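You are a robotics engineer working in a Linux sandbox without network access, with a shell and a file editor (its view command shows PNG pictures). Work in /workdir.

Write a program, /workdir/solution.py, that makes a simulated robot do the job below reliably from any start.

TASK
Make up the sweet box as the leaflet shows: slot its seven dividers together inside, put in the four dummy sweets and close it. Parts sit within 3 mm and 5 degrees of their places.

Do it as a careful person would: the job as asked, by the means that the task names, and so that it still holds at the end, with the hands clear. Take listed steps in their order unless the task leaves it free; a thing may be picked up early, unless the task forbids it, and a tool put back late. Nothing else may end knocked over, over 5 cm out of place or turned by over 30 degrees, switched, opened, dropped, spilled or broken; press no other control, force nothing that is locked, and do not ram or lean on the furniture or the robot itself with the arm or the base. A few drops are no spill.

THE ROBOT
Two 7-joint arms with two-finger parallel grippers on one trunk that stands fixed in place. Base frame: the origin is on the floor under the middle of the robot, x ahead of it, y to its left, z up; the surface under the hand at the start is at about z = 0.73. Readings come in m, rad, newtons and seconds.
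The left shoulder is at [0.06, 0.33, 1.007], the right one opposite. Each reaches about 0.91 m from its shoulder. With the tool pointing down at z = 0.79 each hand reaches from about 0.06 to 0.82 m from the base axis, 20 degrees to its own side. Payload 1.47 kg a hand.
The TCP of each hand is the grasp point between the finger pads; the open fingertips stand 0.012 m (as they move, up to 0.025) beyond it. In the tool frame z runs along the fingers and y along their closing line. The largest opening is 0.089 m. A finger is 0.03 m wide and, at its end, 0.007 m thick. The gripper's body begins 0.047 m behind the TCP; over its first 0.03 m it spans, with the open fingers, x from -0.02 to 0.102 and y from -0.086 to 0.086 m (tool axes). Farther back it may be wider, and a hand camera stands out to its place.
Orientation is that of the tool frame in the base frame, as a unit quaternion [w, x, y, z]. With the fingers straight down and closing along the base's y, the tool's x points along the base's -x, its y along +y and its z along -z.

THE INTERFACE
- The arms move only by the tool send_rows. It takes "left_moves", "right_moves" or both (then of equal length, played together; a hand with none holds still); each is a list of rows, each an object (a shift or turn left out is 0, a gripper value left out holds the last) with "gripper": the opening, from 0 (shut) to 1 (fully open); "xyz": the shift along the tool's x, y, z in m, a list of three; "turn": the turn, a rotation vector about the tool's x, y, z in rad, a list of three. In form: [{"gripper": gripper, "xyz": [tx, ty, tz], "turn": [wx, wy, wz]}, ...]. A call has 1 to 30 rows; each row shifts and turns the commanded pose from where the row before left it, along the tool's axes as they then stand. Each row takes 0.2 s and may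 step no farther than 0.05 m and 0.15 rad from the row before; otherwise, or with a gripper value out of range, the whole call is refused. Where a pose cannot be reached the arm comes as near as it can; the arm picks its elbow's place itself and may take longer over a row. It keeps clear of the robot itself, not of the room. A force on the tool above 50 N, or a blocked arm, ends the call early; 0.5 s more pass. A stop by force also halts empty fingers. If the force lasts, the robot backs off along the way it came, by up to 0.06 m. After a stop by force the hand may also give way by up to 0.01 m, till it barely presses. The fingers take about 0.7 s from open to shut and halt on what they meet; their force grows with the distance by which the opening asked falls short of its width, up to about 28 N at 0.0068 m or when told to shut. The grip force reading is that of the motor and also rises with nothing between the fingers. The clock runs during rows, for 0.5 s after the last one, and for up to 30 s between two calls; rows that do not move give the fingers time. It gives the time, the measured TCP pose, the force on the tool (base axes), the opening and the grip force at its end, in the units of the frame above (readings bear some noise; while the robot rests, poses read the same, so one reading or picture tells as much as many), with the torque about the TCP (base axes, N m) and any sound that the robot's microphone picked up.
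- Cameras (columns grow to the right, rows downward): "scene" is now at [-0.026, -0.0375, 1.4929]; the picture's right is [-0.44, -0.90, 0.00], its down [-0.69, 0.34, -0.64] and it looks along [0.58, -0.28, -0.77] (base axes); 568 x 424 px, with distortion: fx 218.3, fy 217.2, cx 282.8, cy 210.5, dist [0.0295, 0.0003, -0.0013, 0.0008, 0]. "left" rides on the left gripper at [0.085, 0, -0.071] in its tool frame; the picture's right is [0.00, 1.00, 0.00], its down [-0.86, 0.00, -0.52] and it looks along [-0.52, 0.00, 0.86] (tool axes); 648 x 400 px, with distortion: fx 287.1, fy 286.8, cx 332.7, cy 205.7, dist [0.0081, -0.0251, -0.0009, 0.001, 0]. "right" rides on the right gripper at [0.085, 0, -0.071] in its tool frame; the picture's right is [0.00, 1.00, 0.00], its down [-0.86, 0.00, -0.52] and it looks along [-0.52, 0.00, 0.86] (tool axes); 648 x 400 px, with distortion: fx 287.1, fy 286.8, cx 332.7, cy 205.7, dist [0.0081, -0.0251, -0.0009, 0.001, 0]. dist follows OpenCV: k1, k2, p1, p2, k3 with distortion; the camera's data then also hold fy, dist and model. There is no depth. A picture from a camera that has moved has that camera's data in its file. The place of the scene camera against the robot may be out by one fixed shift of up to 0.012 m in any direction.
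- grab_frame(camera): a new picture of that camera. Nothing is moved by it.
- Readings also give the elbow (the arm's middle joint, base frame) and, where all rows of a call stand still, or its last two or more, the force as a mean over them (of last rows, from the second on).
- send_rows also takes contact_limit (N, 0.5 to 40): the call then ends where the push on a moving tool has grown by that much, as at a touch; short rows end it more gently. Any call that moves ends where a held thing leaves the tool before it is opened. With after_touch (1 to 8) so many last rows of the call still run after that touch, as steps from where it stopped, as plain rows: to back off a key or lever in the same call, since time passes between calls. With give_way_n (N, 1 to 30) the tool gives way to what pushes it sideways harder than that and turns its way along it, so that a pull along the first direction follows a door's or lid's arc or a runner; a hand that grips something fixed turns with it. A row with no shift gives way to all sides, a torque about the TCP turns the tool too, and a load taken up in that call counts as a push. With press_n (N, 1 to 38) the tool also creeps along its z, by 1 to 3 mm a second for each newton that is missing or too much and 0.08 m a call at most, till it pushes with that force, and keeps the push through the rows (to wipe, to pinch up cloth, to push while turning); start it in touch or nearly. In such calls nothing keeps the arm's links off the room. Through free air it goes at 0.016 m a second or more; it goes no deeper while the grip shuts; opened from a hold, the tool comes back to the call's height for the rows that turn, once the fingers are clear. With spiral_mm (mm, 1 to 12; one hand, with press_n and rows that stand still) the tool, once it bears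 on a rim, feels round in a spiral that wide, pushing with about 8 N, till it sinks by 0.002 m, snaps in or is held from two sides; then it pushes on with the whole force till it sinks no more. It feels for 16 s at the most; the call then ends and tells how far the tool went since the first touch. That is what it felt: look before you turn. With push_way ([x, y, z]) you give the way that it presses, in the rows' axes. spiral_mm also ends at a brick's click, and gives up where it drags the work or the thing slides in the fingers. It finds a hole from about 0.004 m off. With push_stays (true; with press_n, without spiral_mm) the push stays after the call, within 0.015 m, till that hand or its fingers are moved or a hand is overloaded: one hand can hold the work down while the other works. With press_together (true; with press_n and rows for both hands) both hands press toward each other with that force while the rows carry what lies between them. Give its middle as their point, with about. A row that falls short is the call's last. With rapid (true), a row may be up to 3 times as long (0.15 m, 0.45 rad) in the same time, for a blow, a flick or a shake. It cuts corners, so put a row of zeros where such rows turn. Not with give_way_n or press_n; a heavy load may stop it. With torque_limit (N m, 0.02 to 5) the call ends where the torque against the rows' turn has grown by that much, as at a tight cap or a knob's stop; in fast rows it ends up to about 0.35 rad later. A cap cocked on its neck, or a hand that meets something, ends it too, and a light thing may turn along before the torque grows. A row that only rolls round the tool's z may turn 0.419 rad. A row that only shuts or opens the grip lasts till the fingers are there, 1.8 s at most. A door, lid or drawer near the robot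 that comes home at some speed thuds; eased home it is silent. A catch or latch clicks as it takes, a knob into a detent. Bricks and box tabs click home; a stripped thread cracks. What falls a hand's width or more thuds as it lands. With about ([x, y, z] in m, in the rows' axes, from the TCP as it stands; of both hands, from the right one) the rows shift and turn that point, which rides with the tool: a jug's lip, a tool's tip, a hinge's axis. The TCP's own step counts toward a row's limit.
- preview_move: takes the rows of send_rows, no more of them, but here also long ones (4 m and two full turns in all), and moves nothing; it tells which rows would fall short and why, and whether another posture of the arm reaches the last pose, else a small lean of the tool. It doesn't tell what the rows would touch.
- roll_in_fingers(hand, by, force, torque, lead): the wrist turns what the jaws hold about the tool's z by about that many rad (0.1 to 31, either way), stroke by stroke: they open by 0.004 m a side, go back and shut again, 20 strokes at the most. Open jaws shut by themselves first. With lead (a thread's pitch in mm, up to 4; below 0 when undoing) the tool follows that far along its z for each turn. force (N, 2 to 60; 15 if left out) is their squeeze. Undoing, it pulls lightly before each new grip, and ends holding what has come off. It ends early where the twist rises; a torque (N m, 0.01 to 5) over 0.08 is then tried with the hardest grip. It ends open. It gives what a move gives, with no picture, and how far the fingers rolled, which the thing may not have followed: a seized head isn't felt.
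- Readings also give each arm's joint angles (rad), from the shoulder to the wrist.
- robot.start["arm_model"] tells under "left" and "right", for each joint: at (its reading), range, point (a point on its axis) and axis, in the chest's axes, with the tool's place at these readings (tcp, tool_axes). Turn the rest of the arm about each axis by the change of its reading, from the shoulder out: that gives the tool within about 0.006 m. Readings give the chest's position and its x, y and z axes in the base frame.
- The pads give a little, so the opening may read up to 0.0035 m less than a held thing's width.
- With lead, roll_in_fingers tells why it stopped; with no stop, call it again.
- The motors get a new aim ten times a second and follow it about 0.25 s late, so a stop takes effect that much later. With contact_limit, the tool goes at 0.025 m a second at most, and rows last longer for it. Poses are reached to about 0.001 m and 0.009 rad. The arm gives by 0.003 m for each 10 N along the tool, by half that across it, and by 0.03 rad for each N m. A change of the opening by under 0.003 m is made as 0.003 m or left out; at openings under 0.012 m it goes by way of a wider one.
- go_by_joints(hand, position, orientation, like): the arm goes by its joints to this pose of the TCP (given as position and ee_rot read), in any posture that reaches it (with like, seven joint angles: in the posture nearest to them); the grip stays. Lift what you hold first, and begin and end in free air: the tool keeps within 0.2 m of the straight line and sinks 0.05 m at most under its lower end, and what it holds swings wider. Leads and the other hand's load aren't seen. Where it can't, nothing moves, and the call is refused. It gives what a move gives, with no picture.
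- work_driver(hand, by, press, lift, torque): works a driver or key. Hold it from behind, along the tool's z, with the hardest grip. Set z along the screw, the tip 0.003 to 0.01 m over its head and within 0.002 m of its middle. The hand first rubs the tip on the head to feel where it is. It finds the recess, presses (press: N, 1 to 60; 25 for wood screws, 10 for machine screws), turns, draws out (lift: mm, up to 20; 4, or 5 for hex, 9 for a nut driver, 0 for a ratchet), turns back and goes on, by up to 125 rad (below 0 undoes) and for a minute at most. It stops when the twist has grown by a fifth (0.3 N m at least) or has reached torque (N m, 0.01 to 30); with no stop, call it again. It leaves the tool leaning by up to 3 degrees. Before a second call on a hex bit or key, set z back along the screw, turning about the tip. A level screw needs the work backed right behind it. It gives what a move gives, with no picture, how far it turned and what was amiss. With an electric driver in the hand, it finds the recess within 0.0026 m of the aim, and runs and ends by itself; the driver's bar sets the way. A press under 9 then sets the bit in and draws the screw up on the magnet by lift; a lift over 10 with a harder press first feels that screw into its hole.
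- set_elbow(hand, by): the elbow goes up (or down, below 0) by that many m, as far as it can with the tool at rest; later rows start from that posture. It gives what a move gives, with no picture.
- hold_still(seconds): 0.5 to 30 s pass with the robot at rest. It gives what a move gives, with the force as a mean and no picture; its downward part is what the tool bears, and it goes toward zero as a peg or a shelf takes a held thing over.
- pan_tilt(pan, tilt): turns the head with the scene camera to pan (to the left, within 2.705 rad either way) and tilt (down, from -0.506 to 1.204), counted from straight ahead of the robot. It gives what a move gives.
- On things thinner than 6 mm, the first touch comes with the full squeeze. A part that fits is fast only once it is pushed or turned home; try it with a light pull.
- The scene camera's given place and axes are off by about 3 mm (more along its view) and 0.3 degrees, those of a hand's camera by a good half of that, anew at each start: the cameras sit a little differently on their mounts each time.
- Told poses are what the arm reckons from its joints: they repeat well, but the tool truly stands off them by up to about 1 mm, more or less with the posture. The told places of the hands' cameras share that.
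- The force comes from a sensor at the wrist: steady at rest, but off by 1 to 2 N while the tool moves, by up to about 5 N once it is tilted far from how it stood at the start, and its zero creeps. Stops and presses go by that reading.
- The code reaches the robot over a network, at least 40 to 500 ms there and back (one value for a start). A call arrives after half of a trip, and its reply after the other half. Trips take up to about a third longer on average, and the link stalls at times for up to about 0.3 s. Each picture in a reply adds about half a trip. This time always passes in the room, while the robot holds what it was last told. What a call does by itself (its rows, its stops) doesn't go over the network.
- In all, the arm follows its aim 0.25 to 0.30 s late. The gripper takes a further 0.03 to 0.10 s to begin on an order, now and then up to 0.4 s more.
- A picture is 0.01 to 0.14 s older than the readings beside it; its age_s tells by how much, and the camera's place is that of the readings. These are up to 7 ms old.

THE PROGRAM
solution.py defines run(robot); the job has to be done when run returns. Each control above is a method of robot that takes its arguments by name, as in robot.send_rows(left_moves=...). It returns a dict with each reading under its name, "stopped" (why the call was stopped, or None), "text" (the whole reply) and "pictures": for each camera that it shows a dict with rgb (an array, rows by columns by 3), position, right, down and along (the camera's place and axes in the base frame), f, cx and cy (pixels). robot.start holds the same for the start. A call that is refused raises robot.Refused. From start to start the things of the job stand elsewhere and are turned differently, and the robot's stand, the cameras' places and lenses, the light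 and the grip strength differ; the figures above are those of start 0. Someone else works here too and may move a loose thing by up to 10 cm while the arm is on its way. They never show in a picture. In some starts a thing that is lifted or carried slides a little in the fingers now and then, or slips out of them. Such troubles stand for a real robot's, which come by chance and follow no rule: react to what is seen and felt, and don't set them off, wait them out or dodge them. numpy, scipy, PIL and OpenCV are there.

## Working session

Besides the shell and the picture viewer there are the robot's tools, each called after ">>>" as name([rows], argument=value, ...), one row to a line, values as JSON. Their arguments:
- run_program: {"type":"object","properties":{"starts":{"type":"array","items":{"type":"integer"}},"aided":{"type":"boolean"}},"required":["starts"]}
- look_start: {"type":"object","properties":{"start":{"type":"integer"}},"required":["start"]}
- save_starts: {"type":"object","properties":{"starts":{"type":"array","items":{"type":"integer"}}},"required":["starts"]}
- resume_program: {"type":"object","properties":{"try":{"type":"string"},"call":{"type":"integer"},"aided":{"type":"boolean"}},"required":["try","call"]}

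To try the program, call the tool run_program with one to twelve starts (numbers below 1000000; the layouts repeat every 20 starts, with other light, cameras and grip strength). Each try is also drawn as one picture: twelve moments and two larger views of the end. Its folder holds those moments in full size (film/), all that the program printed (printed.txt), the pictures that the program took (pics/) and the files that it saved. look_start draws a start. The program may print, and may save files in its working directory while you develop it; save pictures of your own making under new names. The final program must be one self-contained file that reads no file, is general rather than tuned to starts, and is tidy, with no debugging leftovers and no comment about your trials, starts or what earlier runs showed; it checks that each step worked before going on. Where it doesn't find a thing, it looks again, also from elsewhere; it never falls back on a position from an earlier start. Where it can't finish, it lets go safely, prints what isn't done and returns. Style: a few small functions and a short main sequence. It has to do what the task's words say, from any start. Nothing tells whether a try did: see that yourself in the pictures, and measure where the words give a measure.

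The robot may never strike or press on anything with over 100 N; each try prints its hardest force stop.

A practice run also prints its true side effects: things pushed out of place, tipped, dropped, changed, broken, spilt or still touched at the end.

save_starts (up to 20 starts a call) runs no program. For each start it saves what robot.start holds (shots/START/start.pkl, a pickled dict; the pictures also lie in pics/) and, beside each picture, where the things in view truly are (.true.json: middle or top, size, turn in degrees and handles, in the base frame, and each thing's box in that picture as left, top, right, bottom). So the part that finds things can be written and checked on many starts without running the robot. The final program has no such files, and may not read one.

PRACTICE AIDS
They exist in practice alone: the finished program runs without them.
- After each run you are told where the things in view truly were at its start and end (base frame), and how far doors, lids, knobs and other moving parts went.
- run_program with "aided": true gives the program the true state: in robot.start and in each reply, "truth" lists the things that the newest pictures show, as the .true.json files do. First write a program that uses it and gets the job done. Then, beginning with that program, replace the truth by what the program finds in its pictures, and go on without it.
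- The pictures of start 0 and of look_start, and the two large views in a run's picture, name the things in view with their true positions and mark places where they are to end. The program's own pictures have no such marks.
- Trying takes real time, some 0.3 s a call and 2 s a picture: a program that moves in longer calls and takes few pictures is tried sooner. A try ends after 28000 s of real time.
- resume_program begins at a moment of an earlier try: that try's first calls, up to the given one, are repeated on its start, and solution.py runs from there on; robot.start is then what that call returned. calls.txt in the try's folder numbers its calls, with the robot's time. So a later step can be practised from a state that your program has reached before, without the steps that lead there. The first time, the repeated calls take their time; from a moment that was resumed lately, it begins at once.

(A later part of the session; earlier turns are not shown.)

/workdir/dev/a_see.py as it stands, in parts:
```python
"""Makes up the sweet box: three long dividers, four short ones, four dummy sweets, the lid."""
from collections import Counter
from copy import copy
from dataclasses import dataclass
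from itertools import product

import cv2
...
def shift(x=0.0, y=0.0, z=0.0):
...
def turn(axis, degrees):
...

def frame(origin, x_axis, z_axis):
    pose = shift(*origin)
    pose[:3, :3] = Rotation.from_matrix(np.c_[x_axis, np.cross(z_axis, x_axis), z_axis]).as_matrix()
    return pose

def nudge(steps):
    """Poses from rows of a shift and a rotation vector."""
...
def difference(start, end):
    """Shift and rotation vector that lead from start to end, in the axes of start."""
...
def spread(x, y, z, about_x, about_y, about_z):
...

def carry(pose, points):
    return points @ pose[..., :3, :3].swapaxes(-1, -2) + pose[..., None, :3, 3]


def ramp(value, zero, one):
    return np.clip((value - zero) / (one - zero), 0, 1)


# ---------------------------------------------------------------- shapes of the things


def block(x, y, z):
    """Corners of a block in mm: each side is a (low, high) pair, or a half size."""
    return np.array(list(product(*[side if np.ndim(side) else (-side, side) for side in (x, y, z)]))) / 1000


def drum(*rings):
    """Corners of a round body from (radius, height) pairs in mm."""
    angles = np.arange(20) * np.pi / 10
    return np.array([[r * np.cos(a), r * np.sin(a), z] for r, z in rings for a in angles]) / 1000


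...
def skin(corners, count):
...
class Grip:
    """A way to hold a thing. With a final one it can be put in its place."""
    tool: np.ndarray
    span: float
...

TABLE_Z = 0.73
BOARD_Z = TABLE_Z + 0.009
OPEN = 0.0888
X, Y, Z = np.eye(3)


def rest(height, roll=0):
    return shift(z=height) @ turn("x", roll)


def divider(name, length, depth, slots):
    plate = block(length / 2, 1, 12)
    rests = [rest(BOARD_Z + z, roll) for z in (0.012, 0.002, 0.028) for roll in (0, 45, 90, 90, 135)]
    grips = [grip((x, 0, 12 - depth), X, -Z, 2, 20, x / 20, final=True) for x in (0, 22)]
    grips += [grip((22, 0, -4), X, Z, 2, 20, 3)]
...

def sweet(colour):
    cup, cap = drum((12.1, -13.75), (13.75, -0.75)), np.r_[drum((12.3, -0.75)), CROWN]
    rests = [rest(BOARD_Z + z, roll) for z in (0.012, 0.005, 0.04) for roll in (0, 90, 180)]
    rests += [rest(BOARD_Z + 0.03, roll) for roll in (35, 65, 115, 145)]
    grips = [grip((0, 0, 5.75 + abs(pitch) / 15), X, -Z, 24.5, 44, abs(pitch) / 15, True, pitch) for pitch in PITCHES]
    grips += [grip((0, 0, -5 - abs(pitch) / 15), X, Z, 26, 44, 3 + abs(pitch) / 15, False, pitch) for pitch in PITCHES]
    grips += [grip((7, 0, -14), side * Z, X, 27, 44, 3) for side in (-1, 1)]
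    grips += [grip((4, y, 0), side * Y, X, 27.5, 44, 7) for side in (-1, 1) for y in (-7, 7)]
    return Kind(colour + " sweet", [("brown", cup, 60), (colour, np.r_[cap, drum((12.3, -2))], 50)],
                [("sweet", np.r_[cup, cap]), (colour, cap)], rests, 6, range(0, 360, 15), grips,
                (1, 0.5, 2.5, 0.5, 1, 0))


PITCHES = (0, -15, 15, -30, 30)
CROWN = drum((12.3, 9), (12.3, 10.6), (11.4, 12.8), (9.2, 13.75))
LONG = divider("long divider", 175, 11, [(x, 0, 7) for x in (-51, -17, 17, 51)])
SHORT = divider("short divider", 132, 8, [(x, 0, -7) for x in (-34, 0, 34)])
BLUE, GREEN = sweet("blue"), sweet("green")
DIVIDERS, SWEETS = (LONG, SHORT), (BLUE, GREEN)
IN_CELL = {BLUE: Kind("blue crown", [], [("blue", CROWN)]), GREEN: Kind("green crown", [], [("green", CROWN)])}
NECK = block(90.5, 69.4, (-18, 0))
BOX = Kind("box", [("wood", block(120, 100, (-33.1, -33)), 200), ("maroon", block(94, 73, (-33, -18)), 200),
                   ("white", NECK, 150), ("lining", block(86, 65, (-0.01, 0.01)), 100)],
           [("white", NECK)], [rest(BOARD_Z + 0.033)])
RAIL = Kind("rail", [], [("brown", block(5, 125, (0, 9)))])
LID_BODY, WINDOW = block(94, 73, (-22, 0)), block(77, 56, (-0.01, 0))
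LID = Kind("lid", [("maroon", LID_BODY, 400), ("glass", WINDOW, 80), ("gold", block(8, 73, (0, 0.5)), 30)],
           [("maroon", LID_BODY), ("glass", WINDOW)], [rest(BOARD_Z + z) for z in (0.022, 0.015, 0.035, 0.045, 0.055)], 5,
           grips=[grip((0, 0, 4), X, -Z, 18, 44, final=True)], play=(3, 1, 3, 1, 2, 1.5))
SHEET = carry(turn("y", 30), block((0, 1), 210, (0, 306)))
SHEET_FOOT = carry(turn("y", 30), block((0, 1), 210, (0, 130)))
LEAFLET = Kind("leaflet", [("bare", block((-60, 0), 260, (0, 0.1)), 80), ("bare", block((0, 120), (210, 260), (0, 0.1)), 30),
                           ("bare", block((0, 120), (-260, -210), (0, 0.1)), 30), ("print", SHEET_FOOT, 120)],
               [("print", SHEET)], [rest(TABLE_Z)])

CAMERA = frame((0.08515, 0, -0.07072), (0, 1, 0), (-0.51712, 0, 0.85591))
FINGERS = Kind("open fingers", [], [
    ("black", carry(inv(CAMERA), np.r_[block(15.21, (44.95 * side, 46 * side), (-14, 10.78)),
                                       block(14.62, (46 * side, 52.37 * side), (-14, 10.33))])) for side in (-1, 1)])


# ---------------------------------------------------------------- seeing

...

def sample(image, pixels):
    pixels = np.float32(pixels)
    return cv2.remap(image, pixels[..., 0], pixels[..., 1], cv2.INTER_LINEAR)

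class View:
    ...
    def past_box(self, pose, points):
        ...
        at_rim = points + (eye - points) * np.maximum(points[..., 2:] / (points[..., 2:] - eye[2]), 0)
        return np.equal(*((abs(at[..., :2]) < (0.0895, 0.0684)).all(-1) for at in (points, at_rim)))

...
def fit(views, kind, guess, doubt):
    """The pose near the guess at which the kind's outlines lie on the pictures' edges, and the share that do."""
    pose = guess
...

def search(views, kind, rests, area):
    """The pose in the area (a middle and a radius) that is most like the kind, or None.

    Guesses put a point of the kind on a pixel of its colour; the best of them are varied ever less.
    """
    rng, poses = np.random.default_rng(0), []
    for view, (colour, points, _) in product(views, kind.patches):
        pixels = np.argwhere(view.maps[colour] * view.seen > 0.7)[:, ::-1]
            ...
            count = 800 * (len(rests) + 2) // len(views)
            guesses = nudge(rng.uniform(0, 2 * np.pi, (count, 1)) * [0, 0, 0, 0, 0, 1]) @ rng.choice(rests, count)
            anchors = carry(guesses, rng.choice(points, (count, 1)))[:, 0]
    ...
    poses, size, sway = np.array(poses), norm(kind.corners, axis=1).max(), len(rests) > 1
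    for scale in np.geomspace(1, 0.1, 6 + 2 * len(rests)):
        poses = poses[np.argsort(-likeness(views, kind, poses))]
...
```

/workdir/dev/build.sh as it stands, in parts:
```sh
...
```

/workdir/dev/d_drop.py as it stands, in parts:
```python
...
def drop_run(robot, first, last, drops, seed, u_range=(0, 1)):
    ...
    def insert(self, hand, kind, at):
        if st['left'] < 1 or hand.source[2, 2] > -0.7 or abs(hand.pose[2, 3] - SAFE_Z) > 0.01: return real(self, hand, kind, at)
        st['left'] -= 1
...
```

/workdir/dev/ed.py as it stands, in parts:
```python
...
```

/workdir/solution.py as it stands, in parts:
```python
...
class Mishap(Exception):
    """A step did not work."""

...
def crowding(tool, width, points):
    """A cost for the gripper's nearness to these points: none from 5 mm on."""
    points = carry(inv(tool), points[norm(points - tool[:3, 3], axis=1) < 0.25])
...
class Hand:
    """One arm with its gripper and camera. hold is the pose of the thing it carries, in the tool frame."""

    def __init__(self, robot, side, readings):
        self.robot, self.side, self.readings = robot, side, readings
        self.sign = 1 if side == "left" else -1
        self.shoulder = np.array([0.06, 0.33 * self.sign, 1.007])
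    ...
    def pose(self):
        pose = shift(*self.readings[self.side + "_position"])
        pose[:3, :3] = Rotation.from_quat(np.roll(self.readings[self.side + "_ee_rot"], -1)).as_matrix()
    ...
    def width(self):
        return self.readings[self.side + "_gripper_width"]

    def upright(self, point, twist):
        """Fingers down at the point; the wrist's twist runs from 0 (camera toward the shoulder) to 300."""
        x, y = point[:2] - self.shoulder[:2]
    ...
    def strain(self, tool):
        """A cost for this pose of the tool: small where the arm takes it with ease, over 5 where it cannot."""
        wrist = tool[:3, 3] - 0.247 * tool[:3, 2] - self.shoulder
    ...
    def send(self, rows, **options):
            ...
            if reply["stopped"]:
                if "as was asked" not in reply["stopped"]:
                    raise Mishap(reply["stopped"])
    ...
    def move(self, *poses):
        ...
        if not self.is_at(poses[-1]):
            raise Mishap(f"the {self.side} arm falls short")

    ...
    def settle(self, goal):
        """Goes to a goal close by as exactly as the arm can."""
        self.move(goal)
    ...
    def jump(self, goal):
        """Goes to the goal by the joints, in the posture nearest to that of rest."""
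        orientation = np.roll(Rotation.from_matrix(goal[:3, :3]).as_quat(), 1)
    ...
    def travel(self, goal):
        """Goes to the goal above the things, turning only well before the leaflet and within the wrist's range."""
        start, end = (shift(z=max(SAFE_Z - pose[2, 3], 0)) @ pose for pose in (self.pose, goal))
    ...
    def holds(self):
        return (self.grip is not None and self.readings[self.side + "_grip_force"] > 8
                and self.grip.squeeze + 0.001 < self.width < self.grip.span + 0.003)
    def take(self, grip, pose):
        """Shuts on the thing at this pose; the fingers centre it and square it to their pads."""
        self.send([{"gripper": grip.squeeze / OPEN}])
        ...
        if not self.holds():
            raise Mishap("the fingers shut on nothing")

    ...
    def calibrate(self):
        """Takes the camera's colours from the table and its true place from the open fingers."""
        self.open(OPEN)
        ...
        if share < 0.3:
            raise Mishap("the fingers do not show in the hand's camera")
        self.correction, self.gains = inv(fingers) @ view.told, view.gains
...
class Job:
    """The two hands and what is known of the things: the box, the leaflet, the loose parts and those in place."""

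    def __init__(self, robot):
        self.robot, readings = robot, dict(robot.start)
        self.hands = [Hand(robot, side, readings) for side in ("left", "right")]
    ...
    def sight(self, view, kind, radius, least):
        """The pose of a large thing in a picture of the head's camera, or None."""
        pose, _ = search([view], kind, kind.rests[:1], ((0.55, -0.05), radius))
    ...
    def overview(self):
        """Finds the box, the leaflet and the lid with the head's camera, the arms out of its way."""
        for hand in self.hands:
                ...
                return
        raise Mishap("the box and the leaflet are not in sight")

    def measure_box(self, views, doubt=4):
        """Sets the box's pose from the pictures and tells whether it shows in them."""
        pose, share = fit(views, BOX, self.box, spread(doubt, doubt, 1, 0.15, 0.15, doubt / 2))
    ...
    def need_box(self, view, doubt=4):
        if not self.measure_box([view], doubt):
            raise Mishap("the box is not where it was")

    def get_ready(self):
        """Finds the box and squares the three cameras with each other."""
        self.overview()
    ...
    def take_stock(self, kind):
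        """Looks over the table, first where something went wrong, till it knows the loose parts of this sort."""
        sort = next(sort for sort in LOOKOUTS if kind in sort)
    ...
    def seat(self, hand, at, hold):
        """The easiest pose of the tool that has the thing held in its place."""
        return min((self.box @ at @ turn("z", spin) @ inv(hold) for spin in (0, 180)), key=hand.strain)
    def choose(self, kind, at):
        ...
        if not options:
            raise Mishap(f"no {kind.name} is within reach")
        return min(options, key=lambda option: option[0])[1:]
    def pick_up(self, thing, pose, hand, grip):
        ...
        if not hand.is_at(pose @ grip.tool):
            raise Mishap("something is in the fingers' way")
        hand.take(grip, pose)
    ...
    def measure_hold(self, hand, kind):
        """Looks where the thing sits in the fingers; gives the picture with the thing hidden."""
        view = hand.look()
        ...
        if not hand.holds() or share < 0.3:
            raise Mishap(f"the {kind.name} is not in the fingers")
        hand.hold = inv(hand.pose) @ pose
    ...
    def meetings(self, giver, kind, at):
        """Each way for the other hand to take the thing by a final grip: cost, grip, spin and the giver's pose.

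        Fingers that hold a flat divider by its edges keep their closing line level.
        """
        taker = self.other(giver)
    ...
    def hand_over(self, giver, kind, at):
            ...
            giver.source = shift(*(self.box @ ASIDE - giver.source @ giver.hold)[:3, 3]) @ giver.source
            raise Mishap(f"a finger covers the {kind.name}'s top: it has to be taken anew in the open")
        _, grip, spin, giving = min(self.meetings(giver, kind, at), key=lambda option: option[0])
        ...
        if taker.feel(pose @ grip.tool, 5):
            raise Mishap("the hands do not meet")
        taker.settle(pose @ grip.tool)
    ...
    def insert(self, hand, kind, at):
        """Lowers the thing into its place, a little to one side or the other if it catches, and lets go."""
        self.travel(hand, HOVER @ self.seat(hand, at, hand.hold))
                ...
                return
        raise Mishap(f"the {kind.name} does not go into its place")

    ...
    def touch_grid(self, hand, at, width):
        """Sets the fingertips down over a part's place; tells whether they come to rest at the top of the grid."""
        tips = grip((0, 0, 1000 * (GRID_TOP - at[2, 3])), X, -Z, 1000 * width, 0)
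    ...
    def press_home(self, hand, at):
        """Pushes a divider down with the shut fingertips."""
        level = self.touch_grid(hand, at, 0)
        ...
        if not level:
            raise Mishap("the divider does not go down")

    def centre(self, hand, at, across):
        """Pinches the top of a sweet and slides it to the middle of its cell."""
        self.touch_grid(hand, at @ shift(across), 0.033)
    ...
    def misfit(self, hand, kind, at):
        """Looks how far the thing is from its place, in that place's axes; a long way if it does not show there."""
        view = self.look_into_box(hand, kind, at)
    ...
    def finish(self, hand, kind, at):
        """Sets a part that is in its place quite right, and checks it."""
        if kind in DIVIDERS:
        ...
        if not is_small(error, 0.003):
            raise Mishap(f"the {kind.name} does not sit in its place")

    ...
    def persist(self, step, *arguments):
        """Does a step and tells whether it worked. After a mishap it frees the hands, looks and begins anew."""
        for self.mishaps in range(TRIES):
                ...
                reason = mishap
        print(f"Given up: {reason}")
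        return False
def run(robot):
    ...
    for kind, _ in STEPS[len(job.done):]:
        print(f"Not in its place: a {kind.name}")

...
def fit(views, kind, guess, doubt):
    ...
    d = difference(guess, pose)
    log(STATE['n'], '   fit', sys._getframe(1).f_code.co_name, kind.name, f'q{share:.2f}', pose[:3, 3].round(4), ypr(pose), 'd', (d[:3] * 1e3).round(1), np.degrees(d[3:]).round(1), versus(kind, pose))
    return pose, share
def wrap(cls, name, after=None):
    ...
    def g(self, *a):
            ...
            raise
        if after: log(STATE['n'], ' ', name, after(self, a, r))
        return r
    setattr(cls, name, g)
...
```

```bash
cd /workdir/dev; cp a_see.py v2_a.py; cp b_act.py v2_b.py
python - <<'EOF'
from ed import *
A.rep('''"""Makes up the sweet box: three long dividers, four short ones, four dummy sweets, the lid."""
''','''"""Makes up the sweet box: three long dividers, four short ones, four dummy sweets, the lid.

Things are found by their colours and measured by fitting their outlines to the pictures. Each part is looked at
before it is taken, in the fingers and in its place. After a mishap the hands are freed and the step begins anew.
"""
''')
A.rep('''def frame(origin, x_axis, z_axis):
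''','''def frame(origin, x_axis, z_axis):
    """The pose at the origin whose axes are nearest to the given ones."""
''')
A.rep('''def carry(pose, points):
''','''def carry(pose, points):
    """Points of a thing's own frame, in the frame that its pose (or each of many poses) is given in."""
''')
A.rep('''def ramp(value, zero, one):
    return np.clip((value - zero) / (one - zero), 0, 1)


# ---------------------------------------------------------------- shapes of the things

''','''def ramp(value, zero, one):
    return np.clip((value - zero) / (one - zero), 0, 1)


def is_small(error, distance):
    return norm(error[:3]) < distance and norm(error[3:]) < np.radians(5)


# ---------------------------------------------------------------- shapes of the things

X, Y, Z = np.eye(3)
TABLE_Z = 0.73
BOARD_Z = TABLE_Z + 0.009
OPEN = 0.0888
GRIP_PITCHES = (0, -15, 15, -30, 30)

''')
A.rep('''TABLE_Z = 0.73
BOARD_Z = TABLE_Z + 0.009
OPEN = 0.0888
X, Y, Z = np.eye(3)


def rest(height, roll=0):
    return shift(z=height) @ turn("x", roll)
''','''def rest(height, roll=0):
    """A way to lie: with the middle so high over the board, and rolled by so much."""
    return shift(z=BOARD_Z + height) @ turn("x", roll)
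''')
A.rep('''    """A way to hold a thing. With a final one it can be put in its place."""
''','''    """A way to hold a thing: the tool's pose on it and the fingers' widths. A final grip can put it in its place."""
''')
A.rep('''def divider(name, length, depth, slots):
    plate = block(length / 2, 1, 12)
    rests = [rest(BOARD_Z + z, roll) for z''','''def divider(name, length, depth, slots):
    """A slotted card that is held so deep by its top edge, or by its bottom edge if it stands upside down."""
    plate = block(length / 2, 1, 12)
    rests = [rest(z, roll) for z''')
A.between("def sweet(colour):","# ---------------------------------------------------------------- seeing",'''def sweet(colour):
    """A coloured cap in a paper cup: held by the cap, by the cup, from the side or from end to end."""
    cup, cap = drum((12.1, -13.75), (13.75, -0.75)), np.r_[drum((12.3, -0.75)), CROWN]
    rests = [rest(z, roll) for z in (0.012, 0.005, 0.04) for roll in (0, 90, 180)]
    rests += [rest(0.03, roll) for roll in (35, 65, 115, 145)]
    pitches = [(pitch, abs(pitch) / 15) for pitch in GRIP_PITCHES]
    grips = [grip((0, 0, 5.75 + more), X, -Z, 24.5, 44, more, True, pitch) for pitch, more in pitches]
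    grips += [grip((0, 0, -5 - more), X, Z, 26, 44, 3 + more, False, pitch) for pitch, more in pitches]
    grips += [grip((7, 0, -14), side * Z, X, 27, 44, 3) for side in (-1, 1)]
    grips += [grip((4, y, 0), side * Y, X, 27.5, 44, 7) for side in (-1, 1) for y in (-7, 7)]
    return Kind(colour + " sweet", [("brown", cup, 60), (colour, np.r_[cap, drum((12.3, -2))], 50)],
                [("sweet", np.r_[cup, cap]), (colour, cap)], rests, 6, range(0, 360, 15), grips,
                (1, 0.5, 2.5, 0.5, 1, 0))


LONG = divider("long divider", 175, 11, [(x, 0, 7) for x in (-51, -17, 17, 51)])
SHORT = divider("short divider", 132, 8, [(x, 0, -7) for x in (-34, 0, 34)])
CROWN = drum((12.3, 9), (12.3, 10.6), (11.4, 12.8), (9.2, 13.75))
BLUE, GREEN = sweet("blue"), sweet("green")
DIVIDERS, SWEETS = (LONG, SHORT), (BLUE, GREEN)
IN_CELL = {BLUE: Kind("blue crown", [], [("blue", CROWN)]), GREEN: Kind("green crown", [], [("green", CROWN)])}

NECK, INSIDE = block(90.5, 69.4, (-18, 0)), (0.0895, 0.0684)
BOX = Kind("box", [("wood", block(120, 100, (-33.1, -33)), 200), ("maroon", block(94, 73, (-33, -18)), 200),
                   ("white", NECK, 150), ("lining", block(86, 65, (-0.01, 0.01)), 100)],
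           [("white", NECK)], [rest(0.033)])
LID_BODY, WINDOW = block(94, 73, (-22, 0)), block(77, 56, (-0.01, 0))
LID = Kind("lid", [("maroon", LID_BODY, 400), ("glass", WINDOW, 80), ("gold", block(8, 73, (0, 0.5)), 30)],
           [("maroon", LID_BODY), ("glass", WINDOW)], [rest(z) for z in (0.022, 0.015, 0.035, 0.045, 0.055)],
           lean=5, grips=[grip((0, 0, 4), X, -Z, 18, 44, final=True)], play=(3, 1, 3, 1, 2, 1.5))
RAIL = Kind("rail", [], [("brown", block(5, 125, (0, 9)))])
SHEET, SHEET_FOOT = (carry(turn("y", 30), block((0, 1), 210, (0, height))) for height in (306, 130))
LEAFLET = Kind("leaflet", [("bare", block((-60, 0), 260, (0, 0.1)), 80),
                           ("bare", block((0, 120), (210, 260), (0, 0.1)), 30),
                           ("bare", block((0, 120), (-260, -210), (0, 0.1)), 30), ("print", SHEET_FOOT, 120)],
               [("print", SHEET)], [shift(z=TABLE_Z)])

CAMERA = frame((0.08515, 0, -0.07072), (0, 1, 0), (-0.51712, 0, 0.85591))
FINGERS = Kind("open fingers", [], [
    ("black", carry(inv(CAMERA), np.r_[block(15.21, (44.95 * side, 46 * side), (-14, 10.78)),
                                       block(14.62, (46 * side, 52.37 * side), (-14, 10.33))])) for side in (-1, 1)])
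GRIPPER_BODY = [block((-20, 102), 86, (-77, -47)), block((-45, 102), 70, (-250, -77))]


''')
A.rep("< (0.0895, 0.0684)).all(-1)","< INSIDE).all(-1)")
A.rep('''    """The pose in the area (a middle and a radius) that is most like the kind, or None.

    Guesses put a point of the kind on a pixel of its colour; the best of them are varied ever less.
    """
    rng, poses = np.random.default_rng(0), []
''','''    """Poses that each put a point of the kind on a pixel of its colour in the area (a middle and a radius)."""
    poses = []
''')
A.rep('''def search(views, kind, rests, area):
''','''def guesses(views, kind, rests, area, rng):
''')
A.between('''            guesses = nudge(rng.uniform''','''    for scale in np.geomspace(1, 0.1''','''            turned = nudge(rng.uniform(0, 2 * np.pi, (count, 1)) * [0, 0, 0, 0, 0, 1]) @ rng.choice(rests, count)
            anchors = carry(turned, rng.choice(points, (count, 1)))[:, 0]
            turned[:, :3, 3] += view.ground(rng.choice(pixels, count), anchors[:, 2]) - anchors
            poses.extend(turned)
    return np.array(poses)


def search(views, kind, rests, area):
    """The pose in the area that is most like the kind (or None) and its likeness. Good guesses are varied ever less."""
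    rng = np.random.default_rng(0)
    poses, size, sway = guesses(views, kind, rests, area, rng), norm(kind.corners, axis=1).max(), len(rests) > 1
    if not len(poses):
        return None, 0
''')
A.rep('''def sample(image, pixels):
''','''def sample(image, pixels):
    """The image's values at a two-dimensional array of pixels; zero outside it."""
''')
EOF
cat > b_act.py <<'EOF'


# ---------------------------------------------------------------- moving

SAFE_Z, LOOK_Z = 0.845, 0.95
WRIST_TO_TCP, WRIST_OFFSET, REACH = 0.247, 0.076, 0.622
HOME_JOINTS = [0.27, -0.744, -0.538, 2.482, -0.358, 1.346, -1.62]
STILL = [{"xyz": [0, 0, 0]}]


class Mishap(Exception):
    """A step did not work."""


def walls_of(things, but):
    walls = [carry(thing.pose, thing.kind.walls) for thing in things if thing is not but]
    return np.concatenate([np.empty((0, 3)), *walls])


def crowding(tool, width, points):
    """A cost for the gripper's nearness to these points: none from 5 mm on."""
    points = carry(inv(tool), points[norm(points - tool[:3, 3], axis=1) < 0.25])
    depth = max(depth_in(part, points).max(initial=-1) for part in finger_blocks(width) + GRIPPER_BODY)
    return min(max(depth / 0.005 + 1, 0) ** 2 * 4, 25)


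class Hand:
    """One arm with its gripper and camera.

    hold: the pose of the thing it carries, in the tool frame; put_down: the tool's pose at which it can safely
    let go of that thing; free_x: how far ahead the hand may turn without meeting the leaflet.
    """

    def __init__(self, robot, side, readings):
        self.robot, self.side, self.readings = robot, side, readings
        self.sign = 1 if side == "left" else -1
        self.shoulder = np.array([0.06, 0.33 * self.sign, 1.007])
        self.correction, self.gains = np.eye(4), None
        self.grip = self.hold = self.put_down = None
        self.parked, self.free_x = False, 0.55

    @property
    def pose(self):
        pose = shift(*self.readings[self.side + "_position"])
        pose[:3, :3] = Rotation.from_quat(np.roll(self.readings[self.side + "_ee_rot"], -1)).as_matrix()
        return pose

    @property
    def width(self):
        return self.readings[self.side + "_gripper_width"]

    def upright(self, point, twist):
        """Fingers down at the point; the wrist's twist runs from 0 (camera toward the shoulder) to 300."""
        x, y = point[:2] - self.shoulder[:2]
        return shift(*point) @ turn("z", np.degrees(np.arctan2(y, x)) + self.sign * twist) @ turn("y", 180)

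    def twist(self, tool):
        """The wrist's twist at this pose of the tool."""
        halfway = (tool[:3, 2] - Z) / (norm(tool[:3, 2] - Z) + 1e-9)
        x_down = tool[:3, 0] - 2 * (tool[:3, 0] @ halfway) * halfway
        x, y, _ = self.upright(tool[:3, 3] - WRIST_TO_TCP * tool[:3, 2], 150)[:3, :3].T @ x_down
        return 150 - self.sign * np.degrees(np.arctan2(y, x))

    def strain(self, tool):
        """A cost for this pose of the tool: small where the arm takes it with ease, over 5 where it cannot."""
        wrist = tool[:3, 3] - WRIST_TO_TCP * tool[:3, 2] - self.shoulder
        along = wrist @ tool[:3, 2]
        stretch = np.hypot(along, norm(wrist - along * tool[:3, 2]) - WRIST_OFFSET)
        reach = np.exp((stretch - REACH) / 0.008) + np.exp((0.24 - norm(wrist)) / 0.02)
        twist, lean = self.twist(tool), 1 + tool[2, 2]
        return reach + np.exp((30 * lean - 5 - twist) / 10) + (twist / 200) ** 4 + 2 * lean ** 2

    def rows(self, poses, step=0.04):
        """Rows that lead in straight lines through the poses."""
        rows = []
        for start, end in zip((self.pose, *poses), poses):
            way, rotation = np.split(difference(start, end), 2)
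            count = int(max(norm(way) / step, norm(rotation) / 0.12) + 0.98)
            rows += [{"xyz": Rotation.from_rotvec(-rotation * k / count).apply(way / count).tolist(),
                      "turn": (rotation / count).tolist()} for k in range(count)]
        return rows

    def send(self, rows, **options):
        """Runs the rows and tells whether a touch ended them. Any other stop is a mishap."""
        self.parked = False
        for first in range(0, len(rows), 30):
            reply = self.robot.send_rows(**{self.side + "_moves": rows[first:first + 30]}, **options)
            self.readings.update(reply)
            if reply["stopped"]:
                if "as was asked" not in reply["stopped"]:
                    raise Mishap(reply["stopped"])
                return True
        return False

    def is_at(self, goal):
        error = difference(self.pose, goal)
        return norm(error[:3]) < 0.007 and norm(error[3:]) < 0.05

    def move(self, *poses):
        self.send(self.rows(poses))
        if not self.is_at(poses[-1]):
            raise Mishap(f"the {self.side} arm falls short")

    def feel(self, goal, force):
        """Goes slowly toward the goal till the tool touches something, and tells whether it did."""
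        return self.send(self.rows([goal], 0.004), contact_limit=force)

    def settle(self, goal):
        """Goes to a goal close by as exactly as the arm can."""
        self.move(goal)
        for _ in range(4):
            self.send(STILL)
            error = difference(self.pose, goal)
            if abs(error[:3]).max() < 0.00055 and abs(error[3:]).max() < 0.0055:
                break
            self.send([{"xyz": (0.8 * error[:3]).tolist(), "turn": (0.8 * error[3:]).tolist()}])

    def jump(self, goal):
        """Goes to the goal by the joints, in the posture nearest to that of rest."""
        orientation = np.roll(Rotation.from_matrix(goal[:3, :3]).as_quat(), 1)
        reply = self.robot.go_by_joints(hand=self.side, position=goal[:3, 3].tolist(),
                                        orientation=orientation.tolist(), like=HOME_JOINTS)
        self.readings.update(reply)
        if reply["stopped"]:
            raise Mishap(reply["stopped"])

    def travel(self, goal):
        """Goes to the goal above the things, turning only well before the leaflet and within the wrist's range."""
        start, end = (shift(z=max(SAFE_Z - pose[2, 3], 0)) @ pose for pose in (self.pose, goal))
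        first, last = (shift(x=min(self.free_x - pose[0, 3], 0)) @ pose for pose in (start, end))
        middle = self.upright((first + last)[:3, 3] / 2, (self.twist(first) + self.twist(last)) / 2)
        self.send(self.rows([start, first, middle, last]))
        if not self.is_at(last):
            self.jump(last)
        self.move(end, goal)

    def park(self):
        """Goes to its own side, out of the way of the other arm and of the head's camera."""
        home = shift(0.33, 0.45 * self.sign, 1.0) @ turn("z", 90 * self.sign) @ turn("y", 180)
        if not self.parked:
            if self.gains is not None:
                self.travel(home)
            self.jump(home)
        self.parked = True

    def open(self, width):
        self.grip = None
        if abs(width - self.width) > 0.002:
            self.send([{"gripper": min(width / OPEN, 1)}])

    def holds(self):
        return (self.grip is not None and self.readings[self.side + "_grip_force"] > 8
                and self.grip.squeeze + 0.001 < self.width < self.grip.span + 0.003)

    def take(self, grip, pose):
        """Shuts on the thing at this pose; the fingers centre it and square it to their pads."""
        self.send([{"gripper": grip.squeeze / OPEN}])
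        self.send(STILL)
        self.grip, error = grip, difference(pose @ grip.tool, self.pose)
        self.hold = inv(grip.tool @ nudge(error[None] * [1, 0, 1, 0, 1, 0])[0])
        if not self.holds():
            raise Mishap("the fingers shut on nothing")

    def picture(self):
        self.send(STILL)
        return self.robot.grab_frame(camera=self.side)["pictures"][self.side]

    def look(self):
        view = View(self.picture(), self.correction, self.gains)
        for part in finger_blocks(self.width):
            view.hide(self.pose, part)
        return view

    def calibrate(self):
        """Takes the camera's colours from the table and its true place from the open fingers."""
        self.open(OPEN)
        view = View(self.picture())
        fingers, share = fit([view], FINGERS, view.told, spread(2, 2, 3, 0.2, 0.2, 0.2))
        if share < 0.3:
            raise Mishap("the fingers do not show in the hand's camera")
        self.correction, self.gains = inv(fingers) @ view.told, view.gains

    def measure_hold(self, kind):
        """Looks where the thing sits in the fingers; gives the picture with the thing hidden."""
        view = self.look()
        play = kind.play if self.grip.final else (3, 2, 3, 6, 3, 2)
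        pose, share = fit([view], kind, self.pose @ self.hold, spread(*play))
        if not self.holds() or share < 0.3:
            raise Mishap(f"the {kind.name} is not in the fingers")
        self.hold = inv(self.pose) @ pose
        view.hide(pose, kind.corners)
        return view


# ---------------------------------------------------------------- the job


def place(x, y, z, yaw=0):
    """A place in the box's frame, from mm: x runs along the box, z up from its rim."""
    return shift(x / 1000, y / 1000, z / 1000) @ turn("z", yaw)


STEPS = ([(LONG, place(0, y, -18)) for y in (-34, 0, 34)]
         + [(SHORT, place(x, 0, -18, 90)) for x in (-17, 17, -51, 51)]
         + [(BLUE, place(34 * side, -17 * side, -16.25, 90)) for side in (-1, 1)]
         + [(GREEN, place(34 * side, 17 * side, -16.25, 90)) for side in (-1, 1)]
         + [(LID, place(0, 0, 4))])
GRID_TOP = -0.006
RAILS = [place(x, -35, -33) for x in (185, 285)]
ASIDE, LID_ASIDE = place(137, 0, -20, 90), place(-230, -20, -11)
AROUND = [(-0.1, 0.2), (0.1, 0.42), (0.22, -0.38), (-0.1, -0.2), (0, -0.45), (-0.1, 0.42), (0.3, 0.38)]
LOOKOUTS = {DIVIDERS: [(0.035, 0.235), (0, 0), (0.15, 0.02), (0.2, 0.22), (0.13, -0.2)] + AROUND,
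            SWEETS: [(0.15, 0.02), (0.13, -0.2), (0.2, 0.22), (0, 0), (0.035, 0.235)] + AROUND,
            (LID,): [(0, -0.24), (0, 0), (0.15, -0.3), (0.035, 0.235)] + AROUND}
HOVER = shift(z=0.035)
MEETING = shift(0.44, 0.06, 0.9)
TRIES = 10


class Job:
    """The two hands and what is known of the things: the box, the leaflet, the loose parts and those in place.

    mishaps counts those of the step in hand; trouble is the spot of the last one.
    """

    def __init__(self, robot):
        self.robot, readings = robot, dict(robot.start)
        self.hands = [Hand(robot, side, readings) for side in ("left", "right")]
        self.box = self.leaflet = None
        self.rails, self.stock, self.done = [], [], []
        self.scene_error, self.trouble = np.eye(4), MEETING[:2, 3]
        self.rng, self.mishaps = np.random.default_rng(1), 0

    def other(self, hand):
        return self.hands[hand is self.hands[0]]

    def travel(self, hand, goal):
        self.other(hand).park()
        hand.travel(goal)

    def known(self):
        placed = [Thing(kind, self.box @ at) for kind, at in self.done]
        return [Thing(BOX, self.box), Thing(LEAFLET, self.leaflet), *self.rails, *placed, *self.stock]

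    def has(self, kind):
        return any(thing.kind is kind for thing in self.stock)

    def is_on_box(self, kind, pose):
        return (abs(carry(inv(self.box) @ pose, 0.9 * kind.walls)[:, :2]) < INSIDE).all(1).any()

    def settled(self, kind, pose):
        return pose if self.is_on_box(kind, pose) else levelled(kind, pose)

    # ---- finding

    def sight(self, view, kind, radius, least):
        """The pose of a large thing in a picture of the head's camera, or None."""
        pose, _ = search([view], kind, kind.rests[:1], ((0.55, -0.05), radius))
        if pose is None:
            return None
        pose, share = fit([view], kind, pose, spread(10, 10, 1, 0.2, 0.2, 5))
        return levelled(kind, self.scene_error @ pose) if share > least else None

    def overview(self):
        """Finds the box, the leaflet and the lid with the head's camera, the arms out of its way."""
        for hand in self.hands:
            hand.park()
        for pan in (None, -0.2, -0.6, 0.2):
            if pan is not None:
                self.robot.pan_tilt(pan=pan, tilt=0.9)
            view = View(self.robot.grab_frame(camera="scene")["pictures"]["scene"])
            box = self.sight(view, BOX, 0.35, 0.75)
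            if box is not None and (self.box is None or norm((box - self.box)[:2, 3]) > 0.012):
                self.box = box @ turn("z", 180 * (box[1, 0] < 0))
            if (leaflet := self.sight(view, LEAFLET, 0.5, 0.25)) is not None:
                self.leaflet = leaflet
            if not self.has(LID) and (lid := self.sight(view, LID, 0.7, 0.55)) is not None:
                self.stock.append(Thing(LID, lid))
            if self.box is not None and self.leaflet is not None:
                for hand in self.hands:
                    hand.free_x = self.leaflet[0, 3] - 0.08
                return
        raise Mishap("the box and the leaflet are not in sight")

    def measure_box(self, views, doubt=4):
        """Sets the box's pose from the pictures and tells whether it shows in them."""
        pose, share = fit(views, BOX, self.box, spread(doubt, doubt, 1, 0.15, 0.15, doubt / 2))
        if share > 0.6:
            self.box = frame(pose[:3, 3], (*pose[:2, 0], 0), Z)
        for view in views:
            view.box = self.box
        return share > 0.6

    def need_box(self, view, doubt=4):
        if not self.measure_box([view], doubt):
            raise Mishap("the box is not where it was")

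    def get_ready(self):
        """Finds the box and squares the three cameras with each other."""
        self.overview()
        seen = self.box
        for hand in self.hands:
            self.travel(hand, hand.upright(self.box[:3, 3] + (-0.03, 0.1 * hand.sign, 0.16), 45))
            hand.calibrate()
            self.need_box(hand.look(), 10)
        error = shift(*(self.box - seen)[:2, 3])
        self.scene_error, self.leaflet = error @ self.scene_error, error @ self.leaflet
        self.stock = [Thing(thing.kind, error @ thing.pose) for thing in self.stock]
        self.rails = [Thing(RAIL, self.box @ at) for at in RAILS]

    def views_of(self, spot):
        """Pictures of the spot from three sides, by the nearer hand; after a mishap the sides vary."""
        above = np.array([min(spot[0], self.hands[0].free_x + 0.1), spot[1], LOOK_Z])
        hand = min(self.hands, key=lambda hand: norm(above - hand.shoulder) + 0.08 * hand.parked)
        while hand.strain(hand.upright(above, 75)) > 1 and above[0] > 0.3:
            above[0] -= 0.02
        hand.open(OPEN)
        for twist in (15, 75, 135) + self.rng.uniform(0, 30 * min(self.mishaps, 1), 3):
            self.travel(hand, hand.upright(above, twist) @ shift(x=0.03))
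            yield hand.look()

    def look_over(self, spot):
        """Gives pictures of the spot. The things known near it are measured anew, or forgotten."""
        views = list(self.views_of(spot))
        if norm(self.box[:2, 3] - spot) < 0.25:
            self.measure_box(views, 5)
        for thing in [thing for thing in self.stock if norm(thing.pose[:2, 3] - spot) < 0.16]:
            pose, thing.share = fit(views, thing.kind, thing.pose, spread(6, 4, 1.5, 1, 1, 2))
            thing.pose = self.settled(thing.kind, pose)
            if thing.share < 0.65:
                self.stock.remove(thing)
        return views

    def missing(self, sort):
        """How many parts of each kind of this sort are still needed and not known."""
        needed = Counter(kind for kind, _ in STEPS[len(self.done):] if kind in sort)
        return needed - Counter(thing.kind for thing in self.stock)

    def take_stock(self, kind):
        """Looks over the table, first where something went wrong, till it knows the loose parts of this sort."""
        sort = next(sort for sort in LOOKOUTS if kind in sort)
        spots = [self.trouble] * (self.mishaps > 0) + [self.box[:2, 3] + spot for spot in LOOKOUTS[sort]]
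        views = []
        for count in range(len(spots)):
            spot = spots.pop(0)
            views = views[-3:] + self.look_over(spot)
            known = [thing for thing in self.known() if thing.kind in (*sort, LID, LEAFLET)]
            for thing in survey(views, known, self.missing(sort), (spot, 0.18)):
                if thing.share > 0.82 or norm(thing.pose[:2, 3] - spot) < 0.04:
                    self.stock.append(Thing(thing.kind, self.settled(thing.kind, thing.pose)))
                else:
                    spots.insert(0, thing.pose[:2, 3])
            if not self.missing(sort) or count > 5 and self.has(kind):
                return

    # ---- fetching

    def seat(self, hand, at, hold):
        """The easiest pose of the tool that has the thing held in its place."""
        return min((self.box @ at @ turn("z", spin) @ inv(hold) for spin in (0, 180)), key=hand.strain)

    def rank(self, thing):
        """A cost that puts first the parts that lie on the box, then fallen ones, and last those under another."""
        corners = carry(thing.pose, thing.kind.corners)
        above = depth_in(np.r_[corners + 0.004 * Z, corners + 0.03 * Z], walls_of(self.stock, thing))
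        fallen = abs(thing.pose[2, 2]) < 0.99
        return 8 * (above > 0).any() - 4 * fallen - 30 * self.is_on_box(thing.kind, thing.pose)

    def picks(self, thing, at):
        """Each way to pick the thing up: cost, thing, its pose, hand and grip. After a mishap the costs vary."""
        kind, rank, walls = thing.kind, self.rank(thing), walls_of(self.known(), thing)
        for pose in (thing.pose @ turn("z", spin) for spin in kind.spins):
            for grip, hand in product(kind.grips + (pinches(kind, pose) if kind in DIVIDERS else []), self.hands):
                tool = pose @ grip.tool
                if tool[2, 2] < -0.7 and hand.strain(tool) < 8:
                    placer, final = (hand, grip) if grip.final else (self.other(hand), kind.grips[0])
                    taking = grip.cost + hand.strain(tool) + 0.3 * hand.parked + crowding(tool, grip.opening, walls)
                    placing = min(placer.strain(self.seat(placer, at, inv(final.tool))), 6 + 20 * grip.final)
                    yield rank + taking + placing + self.rng.random() * self.mishaps / 2, thing, pose, hand, grip

    def choose(self, kind, at):
        options = [option for thing in self.stock if thing.kind is kind for option in self.picks(thing, at)]
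        if not options:
            raise Mishap(f"no {kind.name} is within reach")
        return min(options, key=lambda option: option[0])[1:]

    def pick_up(self, thing, pose, hand, grip):
        """Looks at the thing from close by, feels down to it, takes it and lifts it."""
        kind, doubt = thing.kind, 6 if thing.kind is LID else 2
        self.stock.remove(thing)
        hand.open(grip.opening)
        self.travel(hand, pose @ grip.tool @ shift(z=-0.045))
        view = hand.look()
        view.box = self.box
        pose, share = fit([view], kind, pose, spread(doubt, doubt, 1.5, 1, 1, doubt / 2))
        if share < 0.35:
            raise Mishap(f"the {kind.name} is not where it was")
        pose = self.settled(kind, pose)
        hand.move(pose @ grip.tool @ shift(z=-0.03))
        hand.feel(pose @ grip.tool, 4)
        if not hand.is_at(pose @ grip.tool):
            raise Mishap("something is in the fingers' way")
        hand.take(grip, pose)
        hand.put_down = hand.pose
        if grip.final and self.is_on_box(kind, pose):
            hand.put_down = self.seat(hand, LID_ASIDE if kind is LID else ASIDE, hand.hold)
        hand.move(shift(z=max(SAFE_Z - hand.pose[2, 3], 0.03)) @ hand.pose)

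    def meetings(self, giver, kind, at):
        """Each way for the other hand to take the thing by a final grip: cost, grip, spin and the giver's pose.

        Fingers that hold a flat divider by its edges keep their closing line level.
        """
        taker = self.other(giver)
        giver_skin = np.concatenate([skin(part, 400)[0] for part in finger_blocks(giver.width) + GRIPPER_BODY])
        by_edges = abs(giver.hold[1, 2]) > 0.99
        for spin, grip in product(kind.spins, (grip for grip in kind.grips if grip.final)):
            between = giver.hold @ turn("z", spin) @ grip.tool
            cost = (grip.cost + crowding(between, grip.opening, giver_skin)
                    + taker.strain(self.seat(taker, at, inv(grip.tool))))
            across = (Z - between[:3, 2]) / norm(Z - between[:3, 2])
            pair = frame(giver.hold[:3, 3], np.cross(X, across) / norm(np.cross(X, across)), across)
            for roll, tilt, yaw in product(range(0, 360, 45), (90, 135), (-20, 0, 20)):
                giving = MEETING @ turn("z", yaw) @ turn("x", tilt * giver.sign) @ turn("z", roll) @ inv(pair)
                strain = giver.strain(giving) + taker.strain(giving @ between)
                yield cost + strain + 8 * by_edges * abs(giving[2, 1]), grip, spin, giving

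    def hand_over(self, giver, kind, at):
        """Passes the thing to the other hand, which takes it by its top; gives that hand."""
        taker = self.other(giver)
        giver.measure_hold(kind)
        if kind in SWEETS and abs(giver.hold[1, 2]) > 0.9:
            giver.put_down = shift(*(self.box @ ASIDE - giver.put_down @ giver.hold)[:3, 3]) @ giver.put_down
            raise Mishap(f"a finger covers the {kind.name}'s top: it has to be taken anew in the open")
        _, grip, spin, giving = min(self.meetings(giver, kind, at), key=lambda option: option[0])
        self.travel(giver, giving)
        giver.settle(giving)
        giver.measure_hold(kind)
        pose = giver.pose @ giver.hold @ turn("z", spin)
        taker.put_down = self.seat(taker, ASIDE, inv(grip.tool))
        taker.open(grip.opening)
        taker.travel(pose @ grip.tool @ shift(z=-0.12))
        taker.settle(pose @ grip.tool @ shift(z=-0.025))
        if taker.feel(pose @ grip.tool, 5):
            raise Mishap("the hands do not meet")
        taker.settle(pose @ grip.tool)
        taker.take(grip, pose)
        giver.open(giver.grip.opening)
        giver.move(giver.pose @ shift(z=-0.12))
        giver.park()
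        return taker

    def fetch(self, kind, at):
        """Gives a hand that holds a part of this kind, ready to put it in."""
        if self.mishaps or not self.has(kind):
            self.take_stock(kind)
        thing, pose, hand, grip = self.choose(kind, at)
        if kind is LID and not self.is_on_box(kind, pose):
            self.need_box(self.look_into_box(hand, kind, at))
        self.pick_up(thing, pose, hand, grip)
        return hand if grip.final else self.hand_over(hand, kind, at)

    # ---- putting in

    def is_down(self, hand, goal):
        """Whether the tool has come near its goal, or as near as the grid lets the fingertips."""
        tips = carry(goal, np.concatenate(finger_blocks(hand.width)))[:, 2].min()
        return hand.pose[2, 3] - goal[2, 3] < 0.0015 + max(0.006, self.box[2, 3] + GRID_TOP - tips)

    def insert(self, hand, kind, at):
        """Lowers the thing into its place, a little to one side or the other if it catches, and lets go."""
        self.travel(hand, HOVER @ self.seat(hand, at, hand.hold))
        for x, y in ((0, 0), (0, 0), (1, 0), (-1, 0), (0, 1), (0, -1), (2, 0), (-2, 0)):
            view = hand.measure_hold(kind)
            if kind is not LID:
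                self.need_box(view)
            goal = self.seat(hand, at @ place(x, y, 0), hand.hold)
            hand.move(HOVER @ goal)
            hand.settle(shift(z={LID: 0.022, SHORT: 0.027}.get(kind, 0.033)) @ goal)
            hand.feel(shift(z=-0.003) @ goal, 6 if kind is LID else 4)
            if down := self.is_down(hand, goal):
                hand.open(hand.width + 0.012)
            hand.move(HOVER @ goal)
            if down:
                return
        raise Mishap(f"the {kind.name} does not go into its place")

    def touch_grid(self, hand, at, width):
        """Sets the fingertips down over a part's place; tells whether they come to rest at the top of the grid."""
        tips = grip((0, 0, 1000 * (GRID_TOP - at[2, 3])), X, -Z, 1000 * width, 0)
        goal = self.seat(hand, at, inv(tips.tool))
        hand.open(width)
        if norm((hand.pose - goal)[:2, 3]) > 0.04 or abs(difference(hand.pose, goal)[5]) > 0.5:
            self.travel(hand, HOVER @ goal)
        hand.move(shift(z=0.016) @ goal)
        hand.feel(shift(z=-0.004) @ goal, 5)
        return -0.0035 < hand.pose[2, 3] - goal[2, 3] < 0.002

    def press_home(self, hand, at):
        """Pushes a divider down with the shut fingertips."""
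        level = self.touch_grid(hand, at, 0)
        hand.move(HOVER @ hand.pose)
        if not level:
            raise Mishap("the divider does not go down")

    def centre(self, hand, at, across):
        """Pinches the top of a sweet and slides it to the middle of its cell."""
        self.touch_grid(hand, at @ shift(across), 0.033)
        hand.open(0.023)
        hand.move(shift(*(self.box @ at)[:3, 0] * -across) @ hand.pose)
        hand.open(0.033)
        hand.move(HOVER @ hand.pose)

    def look_into_box(self, hand, kind, at):
        """A picture of a part's place; for a sweet, from right above its cell."""
        above = shift(z=0.06) @ self.seat(hand, at, inv(kind.grips[0].tool))
        self.travel(hand, above @ shift(x=-0.05 * (kind in SWEETS)))
        hand.open(OPEN)
        return hand.look()

    def misfit(self, hand, kind, at):
        """Looks how far the thing is from its place, in that place's axes; a long way if it does not show there."""
        view = self.look_into_box(hand, kind, at)
        if kind is not LID:
            self.need_box(view)
        if kind in DIVIDERS:
            for other, its_place in self.done:
                view.hide(self.box @ its_place, other.corners, 0)
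        pose, share = fit([view], IN_CELL.get(kind, kind), self.box @ at, spread(2, 2, 1, 2, 2, 2))
        return difference(self.box @ at, pose) if share > 0.55 else np.ones(6)

    def finish(self, hand, kind, at):
        """Sets a part that is in its place quite right, and checks it."""
        if kind in DIVIDERS:
            self.press_home(hand, at)
        error = self.misfit(hand, kind, at)
        for _ in range(2):
            if kind in SWEETS and 0.0015 < abs(error[:2]).max() < 0.005:
                self.centre(hand, at, error[0])
                error = self.misfit(hand, kind, at)
        if not is_small(error, 0.003):
            raise Mishap(f"the {kind.name} does not sit in its place")

    def put_in(self, kind, at):
        """One step of the leaflet. Every other try first looks whether a mishap has left the part near its place."""
        hand = min(self.hands, key=lambda hand: hand.strain(self.seat(hand, at, inv(kind.grips[0].tool))))
        if self.mishaps % 2 == 0 or not is_small(self.misfit(hand, kind, at), 0.005):
            hand = self.fetch(kind, at)
            self.insert(hand, kind, at)
        self.finish(hand, kind, at)
        self.done.append((kind, at))
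        self.stock = [thing for thing in self.stock
                      if thing.kind is not kind or norm((thing.pose - self.box @ at)[:3, 3]) > 0.012]

    # ---- trouble

    def free_hands(self):
        """Takes the empty hands away, and sets down what a hand still holds."""
        for hand in sorted(self.hands, key=Hand.holds):
            if hand.holds():
                hand.travel(shift(z=0.04) @ hand.put_down)
                hand.settle(shift(z=0.015) @ hand.put_down)
                hand.feel(hand.put_down, 4)
            if not hand.parked:
                self.trouble = hand.pose[:2, 3]
                hand.open(min(hand.width + 0.012, OPEN))
                hand.move(hand.pose @ shift(z=-0.05))
                hand.park()

    def persist(self, step, *arguments):
        """Does a step and tells whether it worked. After a mishap it frees the hands, looks and begins anew."""
        for mishaps in range(TRIES):
            self.mishaps = mishaps
            try:
                if mishaps:
                    self.free_hands()
                    self.overview()
                step(*arguments)
                return True
            except (Mishap, ValueError, self.robot.Refused) as mishap:
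                reason = mishap
        print(f"Given up: {reason}")
        return False


def run(robot):
    job = Job(robot)
    if job.persist(job.get_ready):
        for kind, at in STEPS:
            if not job.persist(job.put_in, kind, at):
                break
    job.persist(job.free_hands)
    for kind, _ in STEPS[len(job.done):]:
        print(f"Not in its place: a {kind.name}")
EOF
sed -i 's/hand\.source/hand.put_down/' d_drop.py
python - <<'EOF'
from ed import *
C.rep("""            raise
        if after:""","""            raise
        except ValueError:
            log(STATE['n'], 'ValueError', traceback.format_exc()); raise
        if after:""")
C.rep("sys._getframe(1).f_code.co_name","sys._getframe(1).f_code.co_name")
EOF
./build.sh; awk 'length>120{print FILENAME": "FNR": "length}' a_see.py b_act.py; python -c "
exec(open('../solution.py').read())
import importlib,sys
old={}; exec(open('v2_a.py').read().replace('@dataclass(eq=False)','@dataclass(eq=False)'),globals().__class__(old,__name__='__main__')) if 0 else None
print('ok')"; python - <<'EOF'
import a_see as n, v2_a as o, numpy as np
for k in ('LONG','SHORT','BLUE','GREEN','BOX','LID','LEAFLET','RAIL','FINGERS'):
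    a,b=getattr(n,k),getattr(o,k)
    assert np.allclose(a.rests,b.rests) and a.lean==b.lean and a.play==b.play and np.allclose(a.corners,b.corners), k
    assert all(np.allclose(g.tool,h.tool) and g.cost==h.cost and g.final==h.final for g,h in zip(a.grips,b.grips)) and len(a.grips)==len(b.grips)
    assert all(np.allclose(p[1],q[1]) for p,q in zip(a.patches,b.patches))
print('same')
EOF
```

```text
ok
same
```

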